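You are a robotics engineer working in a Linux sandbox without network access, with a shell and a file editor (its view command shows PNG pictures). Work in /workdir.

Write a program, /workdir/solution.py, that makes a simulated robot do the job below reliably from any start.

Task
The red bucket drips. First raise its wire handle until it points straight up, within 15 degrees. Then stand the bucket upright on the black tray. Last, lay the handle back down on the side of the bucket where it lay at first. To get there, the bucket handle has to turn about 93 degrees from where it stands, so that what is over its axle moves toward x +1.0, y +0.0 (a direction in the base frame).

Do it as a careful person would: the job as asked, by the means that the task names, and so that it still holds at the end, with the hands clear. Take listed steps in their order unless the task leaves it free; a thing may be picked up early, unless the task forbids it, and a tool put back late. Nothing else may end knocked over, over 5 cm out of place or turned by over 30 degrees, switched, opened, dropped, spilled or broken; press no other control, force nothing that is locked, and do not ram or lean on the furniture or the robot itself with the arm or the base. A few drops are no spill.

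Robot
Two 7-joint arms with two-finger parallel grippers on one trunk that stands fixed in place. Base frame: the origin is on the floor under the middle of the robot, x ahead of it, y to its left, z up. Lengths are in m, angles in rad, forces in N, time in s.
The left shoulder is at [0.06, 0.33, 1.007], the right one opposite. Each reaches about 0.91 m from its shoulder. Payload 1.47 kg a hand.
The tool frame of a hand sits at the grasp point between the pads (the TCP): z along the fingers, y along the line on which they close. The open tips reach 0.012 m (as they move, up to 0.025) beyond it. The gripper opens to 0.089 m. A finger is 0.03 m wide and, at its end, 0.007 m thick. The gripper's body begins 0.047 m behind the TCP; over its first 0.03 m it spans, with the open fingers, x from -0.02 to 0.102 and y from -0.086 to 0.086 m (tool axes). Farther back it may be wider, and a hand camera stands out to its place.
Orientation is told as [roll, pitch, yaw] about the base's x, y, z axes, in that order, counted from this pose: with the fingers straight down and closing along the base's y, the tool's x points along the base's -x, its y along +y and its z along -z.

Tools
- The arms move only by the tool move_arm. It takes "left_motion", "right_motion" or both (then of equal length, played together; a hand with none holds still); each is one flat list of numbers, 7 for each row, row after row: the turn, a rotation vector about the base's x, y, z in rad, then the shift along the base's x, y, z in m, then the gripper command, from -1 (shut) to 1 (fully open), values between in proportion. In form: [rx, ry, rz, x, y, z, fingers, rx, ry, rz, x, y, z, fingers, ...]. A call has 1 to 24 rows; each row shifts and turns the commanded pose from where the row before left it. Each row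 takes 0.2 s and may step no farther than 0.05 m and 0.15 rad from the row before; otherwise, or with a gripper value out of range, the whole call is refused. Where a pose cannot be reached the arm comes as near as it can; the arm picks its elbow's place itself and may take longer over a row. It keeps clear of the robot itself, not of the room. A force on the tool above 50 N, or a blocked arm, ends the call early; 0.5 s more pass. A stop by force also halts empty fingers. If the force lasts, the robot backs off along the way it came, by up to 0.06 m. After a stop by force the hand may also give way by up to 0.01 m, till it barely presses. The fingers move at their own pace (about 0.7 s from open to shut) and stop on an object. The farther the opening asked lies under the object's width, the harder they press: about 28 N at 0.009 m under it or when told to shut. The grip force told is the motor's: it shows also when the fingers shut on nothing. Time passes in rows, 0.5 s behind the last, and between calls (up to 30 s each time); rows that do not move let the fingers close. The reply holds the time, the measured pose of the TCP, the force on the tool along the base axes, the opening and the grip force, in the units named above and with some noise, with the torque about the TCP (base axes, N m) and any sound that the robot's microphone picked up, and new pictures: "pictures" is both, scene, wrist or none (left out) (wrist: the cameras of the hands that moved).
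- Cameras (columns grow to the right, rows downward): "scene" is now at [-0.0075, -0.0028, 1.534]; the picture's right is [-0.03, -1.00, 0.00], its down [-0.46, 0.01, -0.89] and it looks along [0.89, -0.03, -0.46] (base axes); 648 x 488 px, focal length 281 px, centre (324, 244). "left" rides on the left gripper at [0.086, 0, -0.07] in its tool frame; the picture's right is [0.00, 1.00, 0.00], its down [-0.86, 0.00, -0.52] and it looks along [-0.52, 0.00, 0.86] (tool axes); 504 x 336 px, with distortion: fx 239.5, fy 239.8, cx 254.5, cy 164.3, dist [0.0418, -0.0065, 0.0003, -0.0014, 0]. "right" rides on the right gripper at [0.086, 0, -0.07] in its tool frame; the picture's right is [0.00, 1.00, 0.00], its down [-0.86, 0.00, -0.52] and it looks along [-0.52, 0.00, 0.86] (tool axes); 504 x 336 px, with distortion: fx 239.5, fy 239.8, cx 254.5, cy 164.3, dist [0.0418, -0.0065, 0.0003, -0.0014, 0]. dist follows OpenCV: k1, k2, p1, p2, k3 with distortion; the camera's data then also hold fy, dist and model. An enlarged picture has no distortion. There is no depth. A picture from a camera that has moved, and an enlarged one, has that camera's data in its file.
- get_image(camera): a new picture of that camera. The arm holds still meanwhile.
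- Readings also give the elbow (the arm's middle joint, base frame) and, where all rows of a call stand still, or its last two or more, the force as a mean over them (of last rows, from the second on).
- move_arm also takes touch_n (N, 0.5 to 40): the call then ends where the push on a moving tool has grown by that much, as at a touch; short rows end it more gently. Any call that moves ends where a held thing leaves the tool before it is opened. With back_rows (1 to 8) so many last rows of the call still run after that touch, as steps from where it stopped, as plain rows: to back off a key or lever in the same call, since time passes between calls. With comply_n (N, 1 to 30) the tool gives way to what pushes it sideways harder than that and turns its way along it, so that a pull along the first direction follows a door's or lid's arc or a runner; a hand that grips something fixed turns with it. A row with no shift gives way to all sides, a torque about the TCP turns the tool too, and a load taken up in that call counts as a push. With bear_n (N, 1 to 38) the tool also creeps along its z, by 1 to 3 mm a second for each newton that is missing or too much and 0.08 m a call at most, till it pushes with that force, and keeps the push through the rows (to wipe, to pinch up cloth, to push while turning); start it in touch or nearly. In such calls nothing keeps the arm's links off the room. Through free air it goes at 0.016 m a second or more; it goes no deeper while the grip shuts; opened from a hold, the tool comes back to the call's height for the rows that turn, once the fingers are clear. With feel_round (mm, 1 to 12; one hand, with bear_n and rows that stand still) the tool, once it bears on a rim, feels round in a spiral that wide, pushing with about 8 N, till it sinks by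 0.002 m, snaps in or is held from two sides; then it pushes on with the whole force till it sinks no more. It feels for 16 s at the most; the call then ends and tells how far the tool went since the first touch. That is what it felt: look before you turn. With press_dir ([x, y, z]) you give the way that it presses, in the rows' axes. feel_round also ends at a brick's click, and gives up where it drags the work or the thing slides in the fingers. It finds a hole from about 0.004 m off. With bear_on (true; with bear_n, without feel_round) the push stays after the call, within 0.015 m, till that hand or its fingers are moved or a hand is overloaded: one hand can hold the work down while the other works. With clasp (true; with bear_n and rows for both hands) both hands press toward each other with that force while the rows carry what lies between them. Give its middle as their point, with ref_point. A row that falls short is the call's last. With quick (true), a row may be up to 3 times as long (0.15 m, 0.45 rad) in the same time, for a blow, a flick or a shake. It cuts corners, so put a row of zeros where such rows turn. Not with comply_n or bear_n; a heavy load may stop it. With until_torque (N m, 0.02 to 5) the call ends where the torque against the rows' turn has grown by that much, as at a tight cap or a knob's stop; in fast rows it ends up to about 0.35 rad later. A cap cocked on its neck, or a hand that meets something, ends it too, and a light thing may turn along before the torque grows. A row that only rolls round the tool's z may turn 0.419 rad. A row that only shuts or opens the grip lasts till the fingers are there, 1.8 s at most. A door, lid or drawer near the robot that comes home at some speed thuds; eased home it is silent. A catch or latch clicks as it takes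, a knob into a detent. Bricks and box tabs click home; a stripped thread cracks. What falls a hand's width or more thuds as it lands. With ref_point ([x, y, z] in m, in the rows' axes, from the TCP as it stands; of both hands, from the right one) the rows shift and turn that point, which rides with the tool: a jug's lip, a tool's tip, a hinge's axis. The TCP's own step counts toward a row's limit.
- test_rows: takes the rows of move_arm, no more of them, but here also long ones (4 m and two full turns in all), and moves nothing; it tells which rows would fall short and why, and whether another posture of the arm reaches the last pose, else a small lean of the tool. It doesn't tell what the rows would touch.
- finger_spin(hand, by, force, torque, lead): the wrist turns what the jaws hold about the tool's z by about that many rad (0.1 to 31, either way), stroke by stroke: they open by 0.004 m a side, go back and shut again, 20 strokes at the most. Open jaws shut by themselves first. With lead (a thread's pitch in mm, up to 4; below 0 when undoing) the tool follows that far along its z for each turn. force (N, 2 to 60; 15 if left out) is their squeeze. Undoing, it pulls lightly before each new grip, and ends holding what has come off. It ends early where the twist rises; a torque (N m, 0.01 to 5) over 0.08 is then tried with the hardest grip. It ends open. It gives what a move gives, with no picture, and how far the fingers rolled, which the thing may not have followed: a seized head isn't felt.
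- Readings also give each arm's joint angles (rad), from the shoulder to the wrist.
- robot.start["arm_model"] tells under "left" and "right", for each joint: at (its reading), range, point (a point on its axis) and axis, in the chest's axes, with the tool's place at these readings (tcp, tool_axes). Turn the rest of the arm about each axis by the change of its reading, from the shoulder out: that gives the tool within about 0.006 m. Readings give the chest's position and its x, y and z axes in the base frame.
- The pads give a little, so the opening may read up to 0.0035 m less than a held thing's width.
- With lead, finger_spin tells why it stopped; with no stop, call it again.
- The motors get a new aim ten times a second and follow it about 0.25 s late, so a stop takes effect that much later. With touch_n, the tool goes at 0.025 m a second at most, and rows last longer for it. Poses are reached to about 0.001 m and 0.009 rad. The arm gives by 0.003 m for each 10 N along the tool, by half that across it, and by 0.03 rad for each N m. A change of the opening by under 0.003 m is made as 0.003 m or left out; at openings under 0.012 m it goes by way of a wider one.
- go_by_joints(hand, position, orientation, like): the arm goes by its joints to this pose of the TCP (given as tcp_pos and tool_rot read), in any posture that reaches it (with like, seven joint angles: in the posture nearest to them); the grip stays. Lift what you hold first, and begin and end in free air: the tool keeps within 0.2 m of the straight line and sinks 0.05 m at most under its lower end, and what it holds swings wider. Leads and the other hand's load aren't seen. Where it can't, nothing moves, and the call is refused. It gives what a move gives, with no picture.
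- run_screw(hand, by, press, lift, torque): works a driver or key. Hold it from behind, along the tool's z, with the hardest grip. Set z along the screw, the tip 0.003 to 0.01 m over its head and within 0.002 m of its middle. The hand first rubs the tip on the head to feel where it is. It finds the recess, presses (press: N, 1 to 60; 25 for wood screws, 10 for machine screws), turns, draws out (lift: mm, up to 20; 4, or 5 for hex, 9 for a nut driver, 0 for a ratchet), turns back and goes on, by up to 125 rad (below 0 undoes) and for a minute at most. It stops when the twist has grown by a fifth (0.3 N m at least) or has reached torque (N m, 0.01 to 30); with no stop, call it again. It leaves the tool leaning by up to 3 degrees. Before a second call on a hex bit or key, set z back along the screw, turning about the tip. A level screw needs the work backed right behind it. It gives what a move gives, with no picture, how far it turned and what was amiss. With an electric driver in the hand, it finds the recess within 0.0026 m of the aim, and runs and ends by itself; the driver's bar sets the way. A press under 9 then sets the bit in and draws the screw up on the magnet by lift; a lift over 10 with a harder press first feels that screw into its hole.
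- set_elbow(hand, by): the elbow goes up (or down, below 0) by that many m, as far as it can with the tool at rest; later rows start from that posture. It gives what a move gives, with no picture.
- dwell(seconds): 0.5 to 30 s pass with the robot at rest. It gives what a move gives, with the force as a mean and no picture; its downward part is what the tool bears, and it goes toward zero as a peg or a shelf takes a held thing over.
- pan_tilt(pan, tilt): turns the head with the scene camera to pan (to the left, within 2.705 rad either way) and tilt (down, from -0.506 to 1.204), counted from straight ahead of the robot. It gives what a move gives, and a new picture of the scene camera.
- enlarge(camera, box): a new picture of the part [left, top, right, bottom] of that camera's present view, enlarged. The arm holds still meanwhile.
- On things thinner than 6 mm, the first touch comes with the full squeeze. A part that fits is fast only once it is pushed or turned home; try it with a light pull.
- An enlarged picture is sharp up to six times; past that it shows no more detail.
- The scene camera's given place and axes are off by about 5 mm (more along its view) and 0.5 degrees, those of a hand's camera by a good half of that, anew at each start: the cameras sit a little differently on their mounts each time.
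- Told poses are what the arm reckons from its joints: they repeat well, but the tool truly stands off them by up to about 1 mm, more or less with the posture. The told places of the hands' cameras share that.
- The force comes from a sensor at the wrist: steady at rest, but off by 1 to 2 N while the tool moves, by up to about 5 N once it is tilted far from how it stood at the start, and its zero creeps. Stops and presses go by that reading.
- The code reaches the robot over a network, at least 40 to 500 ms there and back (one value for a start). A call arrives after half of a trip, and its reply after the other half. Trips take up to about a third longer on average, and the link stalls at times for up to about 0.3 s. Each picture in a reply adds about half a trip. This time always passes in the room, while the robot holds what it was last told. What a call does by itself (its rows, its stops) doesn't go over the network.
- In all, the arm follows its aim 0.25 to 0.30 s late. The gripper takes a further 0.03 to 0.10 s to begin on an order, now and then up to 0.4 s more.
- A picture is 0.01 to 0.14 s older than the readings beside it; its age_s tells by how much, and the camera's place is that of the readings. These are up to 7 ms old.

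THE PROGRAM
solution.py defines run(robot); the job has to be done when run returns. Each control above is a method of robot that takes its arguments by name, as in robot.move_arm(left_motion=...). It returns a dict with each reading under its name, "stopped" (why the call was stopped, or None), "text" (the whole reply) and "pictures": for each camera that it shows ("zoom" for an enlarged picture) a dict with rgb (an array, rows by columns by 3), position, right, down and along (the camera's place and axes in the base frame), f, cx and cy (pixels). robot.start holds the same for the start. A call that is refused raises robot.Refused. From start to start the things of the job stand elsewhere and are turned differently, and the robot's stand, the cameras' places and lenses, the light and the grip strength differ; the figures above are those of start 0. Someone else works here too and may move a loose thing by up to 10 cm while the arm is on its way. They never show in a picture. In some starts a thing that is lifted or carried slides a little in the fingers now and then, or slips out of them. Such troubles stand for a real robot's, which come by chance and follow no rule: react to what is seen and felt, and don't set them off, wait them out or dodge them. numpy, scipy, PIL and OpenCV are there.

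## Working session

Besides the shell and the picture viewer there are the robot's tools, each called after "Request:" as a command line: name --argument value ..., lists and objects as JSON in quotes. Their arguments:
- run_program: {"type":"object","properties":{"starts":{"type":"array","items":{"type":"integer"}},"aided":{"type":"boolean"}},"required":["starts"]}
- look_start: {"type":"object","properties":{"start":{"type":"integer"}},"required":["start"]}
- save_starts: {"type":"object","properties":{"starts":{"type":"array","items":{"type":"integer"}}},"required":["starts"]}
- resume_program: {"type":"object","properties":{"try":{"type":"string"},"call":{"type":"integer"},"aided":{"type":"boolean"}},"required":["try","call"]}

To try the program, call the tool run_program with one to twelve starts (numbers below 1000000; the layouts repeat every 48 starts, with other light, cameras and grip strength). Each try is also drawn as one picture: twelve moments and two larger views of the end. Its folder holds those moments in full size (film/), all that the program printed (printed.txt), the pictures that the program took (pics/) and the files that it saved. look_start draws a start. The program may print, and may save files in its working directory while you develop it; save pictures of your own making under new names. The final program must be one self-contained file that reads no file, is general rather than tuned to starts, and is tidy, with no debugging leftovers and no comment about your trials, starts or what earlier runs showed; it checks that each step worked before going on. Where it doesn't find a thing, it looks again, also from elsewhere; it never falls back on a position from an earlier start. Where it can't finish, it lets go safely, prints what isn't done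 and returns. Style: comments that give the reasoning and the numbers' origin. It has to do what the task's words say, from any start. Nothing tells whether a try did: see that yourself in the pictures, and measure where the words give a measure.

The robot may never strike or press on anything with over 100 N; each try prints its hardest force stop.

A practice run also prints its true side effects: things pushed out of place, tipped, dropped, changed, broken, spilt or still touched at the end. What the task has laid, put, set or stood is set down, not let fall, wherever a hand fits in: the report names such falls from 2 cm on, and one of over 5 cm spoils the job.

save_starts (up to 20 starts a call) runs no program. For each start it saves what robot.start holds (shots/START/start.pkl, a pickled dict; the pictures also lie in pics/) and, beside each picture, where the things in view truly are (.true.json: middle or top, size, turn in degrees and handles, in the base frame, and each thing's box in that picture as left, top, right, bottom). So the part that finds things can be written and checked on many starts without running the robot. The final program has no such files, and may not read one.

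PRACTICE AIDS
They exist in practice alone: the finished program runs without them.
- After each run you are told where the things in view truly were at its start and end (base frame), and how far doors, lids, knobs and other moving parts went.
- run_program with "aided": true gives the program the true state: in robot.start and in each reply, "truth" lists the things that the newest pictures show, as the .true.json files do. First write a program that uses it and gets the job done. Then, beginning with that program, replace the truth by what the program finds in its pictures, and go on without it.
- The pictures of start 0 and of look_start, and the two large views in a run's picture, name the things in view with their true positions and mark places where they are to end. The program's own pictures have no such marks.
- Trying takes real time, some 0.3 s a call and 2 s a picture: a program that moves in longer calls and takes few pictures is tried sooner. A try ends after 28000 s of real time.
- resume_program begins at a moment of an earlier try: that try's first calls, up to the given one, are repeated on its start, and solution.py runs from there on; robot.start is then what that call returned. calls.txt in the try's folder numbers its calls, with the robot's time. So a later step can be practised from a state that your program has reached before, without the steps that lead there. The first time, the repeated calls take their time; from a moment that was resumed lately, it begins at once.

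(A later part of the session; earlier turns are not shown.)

Request:
run_program --starts '[4048,4050,4053,4054,4055,4032,4034,4036,4042,4049,4051,4052]'

```text
start 4048: the program ran to its end; ended at 124 s after 96 calls; force stops 0; side effects: none; picture: runs/037_start4048/film.png
truly, at the start (base frame, m): bucket handle middle [0.497, -0.1, 1.186], turned to 93.0 degrees (shut 93.0, open -93.0); bucket middle [0.63, -0.1, 1.08], turned -90.0 degrees; serving tray middle [0.607, 0.26, 0.955], turned 78.0 degrees; bicycle tea towel middle [0.644, -0.44, 0.961], its own corners [[0.487, -0.262, 0.869], [0.487, -0.619, 0.867], [0.853, -0.615, 0.977], [0.855, -0.259, 0.977]], 85% lying open; butter dish middle [0.675, -0.415, 0.989], turned -65.0 degrees
truly, at the end (base frame, m): bucket handle middle [0.473, 0.26, 1.2], turned to 93.0 degrees (shut 93.0, open -93.0); bucket middle [0.606, 0.26, 1.094], turned -90.0 degrees; serving tray middle [0.607, 0.26, 0.955], turned 78.0 degrees; fourth wall cupboard door middle [0.725, 0.345, 1.592], turned to 0.0 degrees (shut 0.0, open 100.0); counter bin lid middle [0.807, 0.345, 1.238], turned to -0.0 degrees (shut 0.0, open 80.0)
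truly, parts that move: bucket handle turns from 93 (shut) to -93 (open) degrees: 93 at the start, 2 to 93 on the way, 93 at the end; fourth wall cupboard door turns from 0 (shut) to 100 (open) degrees: 0 at the start, 0 to 0 on the way, 0 at the end; counter bin lid turns from 0 (shut) to 80 (open) degrees: -0 at the start, -0 to -0 on the way, -0 at the end; fifth wall cupboard door turns from 0 (shut) to 100 (open) degrees: 0 at the start, 0 to 0 on the way, 0 at the end; right counter drawer slides from 0 (shut) to 328 (open) mm: 0 at the start, 0 to 0 on the way, 0 at the end; igniter button slides from 0 (shut) to 4 (open) mm: -0 at the start, -0 to -0 on the way, -0 at the end; salt box lid turns from 0 (shut) to 85 (open) degrees: -0 at the start, -0 to -0 on the way, -0 at the end; left counter drawer slides from 0 (shut) to 328 (open) mm: 0 at the start, 0 to 0 on the way, 0 at the end
The handle is at 93 degrees; the bucket leans by 0 and is off the tray.
The handle is at 3 degrees; the bucket leans by 0 and is off the tray.
The bucket stands on the tray.
The handle is at 93 degrees; the bucket leans by 0 and is on the tray.
Done.

start 4050: the program ran to its end; ended at 119 s after 92 calls; force stops 0; side effects: none; picture: runs/037_start4050/film.png
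truly, at the start (base frame, m): bucket handle middle [0.497, -0.15, 1.186], turned to 93.0 degrees (shut 93.0, open -93.0); bucket middle [0.63, -0.15, 1.08], turned -90.0 degrees; serving tray middle [0.603, 0.214, 0.955], turned -83.0 degrees; igniter button middle [0.495, -0.312, 0.887], slid to -0.0 (shut 0.0, open 0.004); flowered tea towel loop middle [0.501, 0.52, 0.868], turned -90.0 degrees; bicycle tea towel middle [0.644, -0.49, 0.961], its own corners [[0.487, -0.312, 0.869], [0.487, -0.669, 0.867], [0.853, -0.665, 0.977], [0.855, -0.309, 0.977]], 85% lying open; butter dish middle [0.675, -0.465, 0.989], turned -65.0 degrees
truly, at the end (base frame, m): bucket handle middle [0.471, 0.215, 1.2], turned to 93.0 degrees (shut 93.0, open -93.0); bucket middle [0.604, 0.215, 1.094], turned -90.0 degrees; serving tray middle [0.603, 0.214, 0.955], turned -83.0 degrees; fourth wall cupboard door middle [0.725, 0.295, 1.592], turned to 0.0 degrees (shut 0.0, open 100.0)
truly, parts that move: bucket handle turns from 93 (shut) to -93 (open) degrees: 93 at the start, 1.6 to 93 on the way, 93 at the end; igniter button slides from 0 (shut) to 4 (open) mm: -0 at the start, -0 to -0 on the way, -0 at the end; fourth wall cupboard door turns from 0 (shut) to 100 (open) degrees: 0 at the start, 0 to 0 on the way, 0 at the end; fifth wall cupboard door turns from 0 (shut) to 100 (open) degrees: 0 at the start, 0 to 0 on the way, 0 at the end; right counter drawer slides from 0 (shut) to 328 (open) mm: 0 at the start, 0 to 0 on the way, 0 at the end; salt box lid turns from 0 (shut) to 85 (open) degrees: -0 at the start, -0 to -0 on the way, -0 at the end; counter bin lid turns from 0 (shut) to 80 (open) degrees: -0 at the start, -0 to -0 on the way, -0 at the end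; left counter drawer slides from 0 (shut) to 328 (open) mm: 0 at the start, 0 to 0 on the way, 0 at the end
The handle is at 93 degrees; the bucket leans by 0 and is off the tray.
The handle is at 3 degrees; the bucket leans by 0 and is off the tray.
The bucket stands on the tray.
The handle is at 93 degrees; the bucket leans by 0 and is on the tray.
Done.

start 4053: the program ran to its end; ended at 125 s after 96 calls; force stops 0; side effects: none; picture: runs/037_start4053/film.png
truly, at the start (base frame, m): bucket handle middle [0.497, -0.1, 1.186], turned to 93.0 degrees (shut 93.0, open -93.0); bucket middle [0.63, -0.1, 1.08], turned -90.0 degrees; serving tray middle [0.604, 0.284, 0.955], turned -106.0 degrees; bicycle tea towel middle [0.644, -0.44, 0.961], its own corners [[0.487, -0.262, 0.869], [0.487, -0.619, 0.867], [0.853, -0.615, 0.977], [0.855, -0.259, 0.977]], 85% lying open; butter dish middle [0.675, -0.415, 0.989], turned -65.0 degrees
truly, at the end (base frame, m): bucket handle middle [0.471, 0.285, 1.2], turned to 93.0 degrees (shut 93.0, open -93.0); bucket middle [0.603, 0.285, 1.094], turned -90.0 degrees; serving tray middle [0.604, 0.284, 0.955], turned -106.0 degrees; fourth wall cupboard door middle [0.725, 0.345, 1.592], turned to 0.0 degrees (shut 0.0, open 100.0); counter bin lid middle [0.807, 0.345, 1.238], turned to -0.0 degrees (shut 0.0, open 80.0)
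truly, parts that move: bucket handle turns from 93 (shut) to -93 (open) degrees: 93 at the start, 1.6 to 93 on the way, 93 at the end; fourth wall cupboard door turns from 0 (shut) to 100 (open) degrees: 0 at the start, 0 to 0 on the way, 0 at the end; counter bin lid turns from 0 (shut) to 80 (open) degrees: -0 at the start, -0 to -0 on the way, -0 at the end; fifth wall cupboard door turns from 0 (shut) to 100 (open) degrees: 0 at the start, 0 to 0 on the way, 0 at the end; igniter button slides from 0 (shut) to 4 (open) mm: -0 at the start, -0 to -0 on the way, -0 at the end; right counter drawer slides from 0 (shut) to 328 (open) mm: 0 at the start, 0 to 0 on the way, 0 at the end; salt box lid turns from 0 (shut) to 85 (open) degrees: -0 at the start, -0 to -0 on the way, -0 at the end; left counter drawer slides from 0 (shut) to 328 (open) mm: 0 at the start, 0 to 0 on the way, 0 at the end
The handle is at 93 degrees; the bucket leans by 0 and is off the tray.
The handle is at 2 degrees; the bucket leans by 1 and is off the tray.
The bucket stands on the tray.
The handle is at 93 degrees; the bucket leans by 0 and is on the tray.
Done.

start 4054: the program ran to its end; ended at 143 s after 95 calls; force stops 0; side effects: none; picture: runs/037_start4054/film.png
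truly, at the start (base frame, m): bucket handle middle [0.547, -0.15, 1.186], turned to 93.0 degrees (shut 93.0, open -93.0); bucket middle [0.68, -0.15, 1.08], turned -90.0 degrees; serving tray middle [0.663, 0.234, 0.955], turned -105.0 degrees; igniter button middle [0.545, -0.312, 0.887], slid to -0.0 (shut 0.0, open 0.004)
truly, at the end (base frame, m): bucket handle middle [0.528, 0.227, 1.2], turned to 93.0 degrees (shut 93.0, open -93.0); bucket middle [0.661, 0.226, 1.094], turned -90.0 degrees; serving tray middle [0.663, 0.234, 0.955], turned -105.0 degrees
truly, parts that move: bucket handle turns from 93 (shut) to -93 (open) degrees: 93 at the start, 1.7 to 93 on the way, 93 at the end; igniter button slides from 0 (shut) to 4 (open) mm: -0 at the start, -0 to -0 on the way, -0 at the end; fifth wall cupboard door turns from 0 (shut) to 100 (open) degrees: 0 at the start, 0 to 0 on the way, 0 at the end; right counter drawer slides from 0 (shut) to 328 (open) mm: 0 at the start, 0 to 0 on the way, 0 at the end; salt box lid turns from 0 (shut) to 85 (open) degrees: -0 at the start, -0 to -0 on the way, -0 at the end; counter bin lid turns from 0 (shut) to 80 (open) degrees: -0 at the start, -0 to -0 on the way, -0 at the end; fourth wall cupboard door turns from 0 (shut) to 100 (open) degrees: 0 at the start, 0 to 0 on the way, 0 at the end; left counter drawer slides from 0 (shut) to 328 (open) mm: 0 at the start, 0 to 0 on the way, 0 at the end
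The handle is at 93 degrees; the bucket leans by 1 and is off the tray.
The handle is at 2 degrees; the bucket leans by 1 and is off the tray.
The bucket stands on the tray.
The handle is at 93 degrees; the bucket leans by 1 and is on the tray.
Done.

start 4055: the program ran to its end; ended at 124 s after 93 calls; force stops 0; side effects: none; picture: runs/037_start4055/film.png
truly, at the start (base frame, m): bucket handle middle [0.485, -0.098, 1.186], turned to 93.0 degrees (shut 93.0, open -93.0); bucket middle [0.617, -0.112, 1.08], turned -96.0 degrees; serving tray middle [0.621, 0.209, 0.955], turned -85.0 degrees; igniter button middle [0.495, -0.312, 0.887], slid to -0.0 (shut 0.0, open 0.004); flowered tea towel loop middle [0.501, 0.52, 0.868], turned -90.0 degrees; bicycle tea towel middle [0.644, -0.49, 0.961], its own corners [[0.487, -0.312, 0.869], [0.487, -0.669, 0.867], [0.853, -0.665, 0.977], [0.855, -0.309, 0.977]], 85% lying open; butter dish middle [0.675, -0.465, 0.989], turned -65.0 degrees
truly, at the end (base frame, m): bucket handle middle [0.489, 0.219, 1.2], turned to 93.0 degrees (shut 93.0, open -93.0); bucket middle [0.621, 0.205, 1.094], turned -96.0 degrees; serving tray middle [0.621, 0.209, 0.955], turned -85.0 degrees; fourth wall cupboard door middle [0.725, 0.295, 1.592], turned to 0.0 degrees (shut 0.0, open 100.0)
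truly, parts that move: bucket handle turns from 93 (shut) to -93 (open) degrees: 93 at the start, 1.6 to 93 on the way, 93 at the end; igniter button slides from 0 (shut) to 4 (open) mm: -0 at the start, -0 to -0 on the way, -0 at the end; fourth wall cupboard door turns from 0 (shut) to 100 (open) degrees: 0 at the start, 0 to 0 on the way, 0 at the end; fifth wall cupboard door turns from 0 (shut) to 100 (open) degrees: 0 at the start, 0 to 0 on the way, 0 at the end; right counter drawer slides from 0 (shut) to 328 (open) mm: 0 at the start, 0 to 0 on the way, 0 at the end; salt box lid turns from 0 (shut) to 85 (open) degrees: -0 at the start, -0 to -0 on the way, -0 at the end; counter bin lid turns from 0 (shut) to 80 (open) degrees: -0 at the start, -0 to -0 on the way, -0 at the end; left counter drawer slides from 0 (shut) to 328 (open) mm: 0 at the start, 0 to 0 on the way, 0 at the end
The handle is at 93 degrees; the bucket leans by 0 and is off the tray.
The handle is at 1 degrees; the bucket leans by 0 and is off the tray.
The bucket stands on the tray.
The handle is at 93 degrees; the bucket leans by 0 and is on the tray.
Done.

start 4032: the program ran to its end; ended at 121 s after 92 calls; force stops 0; side effects: none; picture: runs/037_start4032/film.png
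truly, at the start (base frame, m): bucket handle middle [0.511, -0.128, 1.186], turned to 93.0 degrees (shut 93.0, open -93.0); bucket middle [0.644, -0.132, 1.08], turned -92.0 degrees; serving tray middle [0.659, 0.165, 0.955], turned -90.0 degrees; igniter button middle [0.495, -0.312, 0.887], slid to -0.0 (shut 0.0, open 0.004); flowered tea towel loop middle [0.501, 0.52, 0.868], turned -90.0 degrees; bicycle tea towel middle [0.644, -0.49, 0.961], its own corners [[0.487, -0.312, 0.869], [0.487, -0.669, 0.867], [0.853, -0.665, 0.977], [0.855, -0.309, 0.977]], 85% lying open; butter dish middle [0.675, -0.465, 0.989], turned -65.0 degrees
truly, at the end (base frame, m): bucket handle middle [0.526, 0.165, 1.2], turned to 93.0 degrees (shut 93.0, open -93.0); bucket middle [0.658, 0.161, 1.094], turned -92.0 degrees; serving tray middle [0.659, 0.165, 0.955], turned -90.0 degrees; fourth wall cupboard door middle [0.725, 0.295, 1.592], turned to 0.0 degrees (shut 0.0, open 100.0)
truly, parts that move: bucket handle turns from 93 (shut) to -93 (open) degrees: 93 at the start, 1.9 to 93 on the way, 93 at the end; igniter button slides from 0 (shut) to 4 (open) mm: -0 at the start, -0 to -0 on the way, -0 at the end; fourth wall cupboard door turns from 0 (shut) to 100 (open) degrees: 0 at the start, 0 to 0 on the way, 0 at the end; fifth wall cupboard door turns from 0 (shut) to 100 (open) degrees: 0 at the start, 0 to 0 on the way, 0 at the end; right counter drawer slides from 0 (shut) to 328 (open) mm: 0 at the start, 0 to 0 on the way, 0 at the end; salt box lid turns from 0 (shut) to 85 (open) degrees: -0 at the start, -0 to -0 on the way, -0 at the end; counter bin lid turns from 0 (shut) to 80 (open) degrees: -0 at the start, -0 to -0 on the way, -0 at the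 end; left counter drawer slides from 0 (shut) to 328 (open) mm: 0 at the start, 0 to 0 on the way, 0 at the end
The handle is at 93 degrees; the bucket leans by 0 and is off the tray.
The handle is at 2 degrees; the bucket leans by 0 and is off the tray.
The bucket stands on the tray.
The handle is at 93 degrees; the bucket leans by 0 and is on the tray.
Done.

start 4034: the program ran to its end; ended at 139 s after 92 calls; force stops 0; side effects: none; picture: runs/037_start4034/film.png
truly, at the start (base frame, m): bucket handle middle [0.547, -0.15, 1.186], turned to 93.0 degrees (shut 93.0, open -93.0); bucket middle [0.68, -0.15, 1.08], turned -90.0 degrees; serving tray middle [0.665, 0.266, 0.955], turned -105.0 degrees; igniter button middle [0.545, -0.312, 0.887], slid to -0.0 (shut 0.0, open 0.004)
truly, at the end (base frame, m): bucket handle middle [0.526, 0.244, 1.2], turned to 93.0 degrees (shut 93.0, open -93.0); bucket middle [0.659, 0.243, 1.094], turned -90.0 degrees; serving tray middle [0.665, 0.266, 0.955], turned -105.0 degrees
truly, parts that move: bucket handle turns from 93 (shut) to -93 (open) degrees: 93 at the start, 1.7 to 93 on the way, 93 at the end; igniter button slides from 0 (shut) to 4 (open) mm: -0 at the start, -0 to -0 on the way, -0 at the end; fifth wall cupboard door turns from 0 (shut) to 100 (open) degrees: 0 at the start, 0 to 0 on the way, 0 at the end; right counter drawer slides from 0 (shut) to 328 (open) mm: 0 at the start, 0 to 0 on the way, 0 at the end; salt box lid turns from 0 (shut) to 85 (open) degrees: -0 at the start, -0 to -0 on the way, -0 at the end; counter bin lid turns from 0 (shut) to 80 (open) degrees: -0 at the start, -0 to -0 on the way, -0 at the end; fourth wall cupboard door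 turns from 0 (shut) to 100 (open) degrees: 0 at the start, 0 to 0 on the way, 0 at the end; left counter drawer slides from 0 (shut) to 328 (open) mm: 0 at the start, 0 to 0 on the way, 0 at the end
The handle is at 93 degrees; the bucket leans by 0 and is off the tray.
The handle is at 3 degrees; the bucket leans by 1 and is off the tray.
The bucket stands on the tray.
The handle is at 93 degrees; the bucket leans by 0 and is on the tray.
Done.

start 4036: the program ran to its end; ended at 142 s after 94 calls; force stops 0; side effects: none; picture: runs/037_start4036/film.png
truly, at the start (base frame, m): bucket handle middle [0.547, -0.1, 1.186], turned to 93.0 degrees (shut 93.0, open -93.0); bucket middle [0.68, -0.1, 1.08], turned -90.0 degrees; serving tray middle [0.66, 0.257, 0.955], turned 101.0 degrees; igniter button middle [0.545, -0.262, 0.887], slid to -0.0 (shut 0.0, open 0.004)
truly, at the end (base frame, m): bucket handle middle [0.528, 0.257, 1.2], turned to 93.0 degrees (shut 93.0, open -93.0); bucket middle [0.661, 0.257, 1.094], turned -90.0 degrees; serving tray middle [0.66, 0.257, 0.955], turned 101.0 degrees; fourth wall cupboard door middle [0.775, 0.345, 1.592], turned to 0.0 degrees (shut 0.0, open 100.0)
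truly, parts that move: bucket handle turns from 93 (shut) to -93 (open) degrees: 93 at the start, 0.6 to 93 on the way, 93 at the end; igniter button slides from 0 (shut) to 4 (open) mm: -0 at the start, -0 to -0 on the way, -0 at the end; fourth wall cupboard door turns from 0 (shut) to 100 (open) degrees: 0 at the start, 0 to 0 on the way, 0 at the end; fifth wall cupboard door turns from 0 (shut) to 100 (open) degrees: 0 at the start, 0 to 0 on the way, 0 at the end; right counter drawer slides from 0 (shut) to 328 (open) mm: 0 at the start, 0 to 0 on the way, 0 at the end; salt box lid turns from 0 (shut) to 85 (open) degrees: -0 at the start, -0 to -0 on the way, -0 at the end; counter bin lid turns from 0 (shut) to 80 (open) degrees: -0 at the start, -0 to -0 on the way, -0 at the end; left counter drawer slides from 0 (shut) to 328 (open) mm: 0 at the start, 0 to 0 on the way, 0 at the end
The handle is at 93 degrees; the bucket leans by 0 and is off the tray.
The handle is at 2 degrees; the bucket leans by 1 and is off the tray.
The bucket stands on the tray.
The handle is at 93 degrees; the bucket leans by 0 and is on the tray.
Done.

start 4042: the program ran to its end; ended at 123 s after 91 calls; force stops 0; side effects: none; picture: runs/037_start4042/film.png
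truly, at the start (base frame, m): bucket handle middle [0.397, -0.15, 1.186], turned to 93.0 degrees (shut 93.0, open -93.0); bucket middle [0.53, -0.15, 1.08], turned -90.0 degrees; serving tray middle [0.522, 0.161, 0.955], turned 83.0 degrees; igniter button middle [0.395, -0.312, 0.887], slid to -0.0 (shut 0.0, open 0.004); butter dish middle [0.575, -0.465, 0.989], turned -65.0 degrees; bicycle tea towel middle [0.544, -0.49, 0.961], its own corners [[0.387, -0.312, 0.869], [0.387, -0.669, 0.867], [0.753, -0.665, 0.977], [0.755, -0.309, 0.977]], 85% lying open; counter bin lid middle [0.707, 0.295, 1.238], turned to -0.0 degrees (shut 0.0, open 80.0); flowered tea towel loop middle [0.401, 0.52, 0.868], turned -90.0 degrees; cooker lid middle [0.625, -0.496, 0.974], turned to -0.0 degrees (shut 0.0, open 91.0)
truly, at the end (base frame, m): bucket handle middle [0.387, 0.161, 1.2], turned to 93.0 degrees (shut 93.0, open -93.0); bucket middle [0.52, 0.161, 1.094], turned -90.0 degrees; serving tray middle [0.522, 0.161, 0.955], turned 83.0 degrees; fourth wall cupboard door middle [0.625, 0.295, 1.592], turned to 0.0 degrees (shut 0.0, open 100.0); counter bin lid middle [0.707, 0.295, 1.238], turned to -0.0 degrees (shut 0.0, open 80.0); third wall cupboard door middle [0.626, 0.684, 1.591], turned to 0.0 degrees (shut 0.0, open 100.0); butter dish middle [0.575, -0.465, 0.989], turned -65.0 degrees
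truly, parts that move: bucket handle turns from 93 (shut) to -93 (open) degrees: 93 at the start, 1.4 to 93 on the way, 93 at the end; igniter button slides from 0 (shut) to 4 (open) mm: -0 at the start, -0 to -0 on the way, -0 at the end; counter bin lid turns from 0 (shut) to 80 (open) degrees: -0 at the start, -0 to -0 on the way, -0 at the end; cooker lid turns from 0 (shut) to 91 (open) degrees: -0 at the start, -0 to -0 on the way, -0 at the end; fourth wall cupboard door turns from 0 (shut) to 100 (open) degrees: 0 at the start, 0 to 0 on the way, 0 at the end; third wall cupboard door turns from 0 (shut) to 100 (open) degrees: 0 at the start, 0 to 0 on the way, 0 at the end; fifth wall cupboard door turns from 0 (shut) to 100 (open) degrees: 0 at the start, 0 to 0 on the way, 0 at the end; right counter drawer slides from 0 (shut) to 328 (open) mm: 0 at the start, 0 to 0 on the way, 0 at the end
The handle is at 93 degrees; the bucket leans by 0 and is off the tray.
The handle is at 2 degrees; the bucket leans by 0 and is off the tray.
The bucket stands on the tray.
The handle is at 93 degrees; the bucket leans by 0 and is on the tray.
Done.

start 4049: the program ran to its end; ended at 136 s after 95 calls; force stops 0; side effects: none; picture: runs/037_start4049/film.png
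truly, at the start (base frame, m): bucket handle middle [0.496, -0.118, 1.186], turned to 93.0 degrees (shut 93.0, open -93.0); bucket middle [0.626, -0.089, 1.08], turned -77.0 degrees; serving tray middle [0.59, 0.322, 0.955], turned -88.0 degrees; igniter button middle [0.495, -0.312, 0.887], slid to -0.0 (shut 0.0, open 0.004); flowered tea towel loop middle [0.501, 0.52, 0.868], turned -90.0 degrees; bicycle tea towel middle [0.644, -0.49, 0.961], its own corners [[0.487, -0.312, 0.869], [0.487, -0.669, 0.867], [0.853, -0.665, 0.977], [0.855, -0.309, 0.977]], 85% lying open; butter dish middle [0.675, -0.465, 0.989], turned -65.0 degrees
truly, at the end (base frame, m): bucket handle middle [0.459, 0.297, 1.2], turned to 93.0 degrees (shut 93.0, open -93.0); bucket middle [0.589, 0.325, 1.094], turned -78.0 degrees; serving tray middle [0.59, 0.322, 0.955], turned -88.0 degrees; fourth wall cupboard door middle [0.725, 0.295, 1.592], turned to 0.0 degrees (shut 0.0, open 100.0)
truly, parts that move: bucket handle turns from 93 (shut) to -93 (open) degrees: 93 at the start, 1.1 to 93 on the way, 93 at the end; igniter button slides from 0 (shut) to 4 (open) mm: -0 at the start, -0 to -0 on the way, -0 at the end; fourth wall cupboard door turns from 0 (shut) to 100 (open) degrees: 0 at the start, 0 to 0 on the way, 0 at the end; fifth wall cupboard door turns from 0 (shut) to 100 (open) degrees: 0 at the start, 0 to 0 on the way, 0 at the end; right counter drawer slides from 0 (shut) to 328 (open) mm: 0 at the start, 0 to 0 on the way, 0 at the end; salt box lid turns from 0 (shut) to 85 (open) degrees: -0 at the start, -0 to -0 on the way, -0 at the end; counter bin lid turns from 0 (shut) to 80 (open) degrees: -0 at the start, -0 to -0 on the way, -0 at the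 end; spray bottle trigger turns from 0 (shut) to 20 (open) degrees: -0 at the start, -0 to -0 on the way, -0 at the end
The handle is at 93 degrees; the bucket leans by 1 and is off the tray.
The handle is at 1 degrees; the bucket leans by 1 and is off the tray.
The bucket stands on the tray.
The handle is at 93 degrees; the bucket leans by 0 and is on the tray.
Done.

start 4051: the program ran to its end; ended at 118 s after 94 calls; force stops 0; side effects: none; picture: runs/037_start4051/film.png
truly, at the start (base frame, m): bucket handle middle [0.482, -0.156, 1.186], turned to 93.0 degrees (shut 93.0, open -93.0); bucket middle [0.615, -0.158, 1.08], turned -91.0 degrees; serving tray middle [0.659, 0.165, 0.955], turned -90.0 degrees; igniter button middle [0.495, -0.312, 0.887], slid to -0.0 (shut 0.0, open 0.004); flowered tea towel loop middle [0.501, 0.52, 0.868], turned -90.0 degrees; bicycle tea towel middle [0.644, -0.49, 0.961], its own corners [[0.487, -0.312, 0.869], [0.487, -0.669, 0.867], [0.853, -0.665, 0.977], [0.855, -0.309, 0.977]], 85% lying open; butter dish middle [0.675, -0.465, 0.989], turned -65.0 degrees
truly, at the end (base frame, m): bucket handle middle [0.528, 0.162, 1.2], turned to 93.0 degrees (shut 93.0, open -93.0); bucket middle [0.661, 0.16, 1.094], turned -91.0 degrees; serving tray middle [0.659, 0.165, 0.955], turned -90.0 degrees; fourth wall cupboard door middle [0.725, 0.295, 1.592], turned to 0.0 degrees (shut 0.0, open 100.0)
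truly, parts that move: bucket handle turns from 93 (shut) to -93 (open) degrees: 93 at the start, 1.2 to 93 on the way, 93 at the end; igniter button slides from 0 (shut) to 4 (open) mm: -0 at the start, -0 to -0 on the way, -0 at the end; fourth wall cupboard door turns from 0 (shut) to 100 (open) degrees: 0 at the start, 0 to 0 on the way, 0 at the end; fifth wall cupboard door turns from 0 (shut) to 100 (open) degrees: 0 at the start, 0 to 0 on the way, 0 at the end; right counter drawer slides from 0 (shut) to 328 (open) mm: 0 at the start, 0 to 0 on the way, 0 at the end; salt box lid turns from 0 (shut) to 85 (open) degrees: -0 at the start, -0 to -0 on the way, -0 at the end; counter bin lid turns from 0 (shut) to 80 (open) degrees: -0 at the start, -0 to -0 on the way, -0 at the end; left counter drawer slides from 0 (shut) to 328 (open) mm: 0 at the start, 0 to 0 on the way, 0 at the end
The handle is at 93 degrees; the bucket leans by 1 and is off the tray.
The handle is at 3 degrees; the bucket leans by 0 and is off the tray.
The bucket stands on the tray.
The handle is at 93 degrees; the bucket leans by 0 and is on the tray.
Done.

start 4052: the program ran to its end; ended at 160 s after 96 calls; force stops 0; side effects: none; picture: runs/037_start4052/film.png
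truly, at the start (base frame, m): bucket handle middle [0.497, -0.15, 1.186], turned to 93.0 degrees (shut 93.0, open -93.0); bucket middle [0.63, -0.15, 1.08], turned -90.0 degrees; serving tray middle [0.63, 0.308, 0.955], turned -96.0 degrees; igniter button middle [0.495, -0.312, 0.887], slid to -0.0 (shut 0.0, open 0.004); flowered tea towel loop middle [0.501, 0.52, 0.868], turned -90.0 degrees; bicycle tea towel middle [0.644, -0.49, 0.961], its own corners [[0.487, -0.312, 0.869], [0.487, -0.669, 0.867], [0.853, -0.665, 0.977], [0.855, -0.309, 0.977]], 85% lying open; butter dish middle [0.675, -0.465, 0.989], turned -65.0 degrees
truly, at the end (base frame, m): bucket handle middle [0.479, 0.293, 1.203], turned to 93.0 degrees (shut 93.0, open -93.0); bucket middle [0.606, 0.292, 1.091], turned -91.0 degrees; serving tray middle [0.629, 0.308, 0.955], turned -96.0 degrees; fourth wall cupboard door middle [0.725, 0.295, 1.592], turned to 0.0 degrees (shut 0.0, open 100.0)
truly, parts that move: bucket handle turns from 93 (shut) to -93 (open) degrees: 93 at the start, -5.1 to 93 on the way, 93 at the end; igniter button slides from 0 (shut) to 4 (open) mm: -0 at the start, -0 to -0 on the way, -0 at the end; fourth wall cupboard door turns from 0 (shut) to 100 (open) degrees: 0 at the start, 0 to 0 on the way, 0 at the end; fifth wall cupboard door turns from 0 (shut) to 100 (open) degrees: 0 at the start, 0 to 0 on the way, 0 at the end; right counter drawer slides from 0 (shut) to 328 (open) mm: 0 at the start, 0 to 0 on the way, 0 at the end; salt box lid turns from 0 (shut) to 85 (open) degrees: -0 at the start, -0 to -0 on the way, -0 at the end; counter bin lid turns from 0 (shut) to 80 (open) degrees: -0 at the start, -0 to -0 on the way, -0 at the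 end; spray bottle trigger turns from 0 (shut) to 20 (open) degrees: -0 at the start, -0 to -0 on the way, -0 at the end
The handle is at 93 degrees; the bucket leans by 0 and is off the tray.
The handle is at 2 degrees; the bucket leans by 0 and is off the tray.
The bucket stands on the tray.
The handle is at 93 degrees; the bucket leans by 3 and is on the tray.
Done.
```

```bash
cd /workdir; md5sum solution.py runs/03[5-7]_*/solution.py | cut -c1-32 | sort | uniq -c; echo "setbacks: $(cat runs/03[5-7]_*/printed.txt | grep -ci 'setback\|not done\|while letting')"; for d in runs/03[5-7]_*; do tail -2 $d/printed.txt | head -1; done | sort | uniq -c; grep -n 'open(\|truth\|imwrite\|pickle\|\.save(' solution.py
```

```text
     37 aad4dc619a6cf4cfee2c21afa65085ca
setbacks: 0
     21 The handle is at 93 degrees; the bucket leans by 0 and is on the tray.
      8 The handle is at 93 degrees; the bucket leans by 1 and is on the tray.
      5 The handle is at 93 degrees; the bucket leans by 3 and is on the tray.
      2 The handle is at 93 degrees; the bucket leans by 4 and is on the tray.
```

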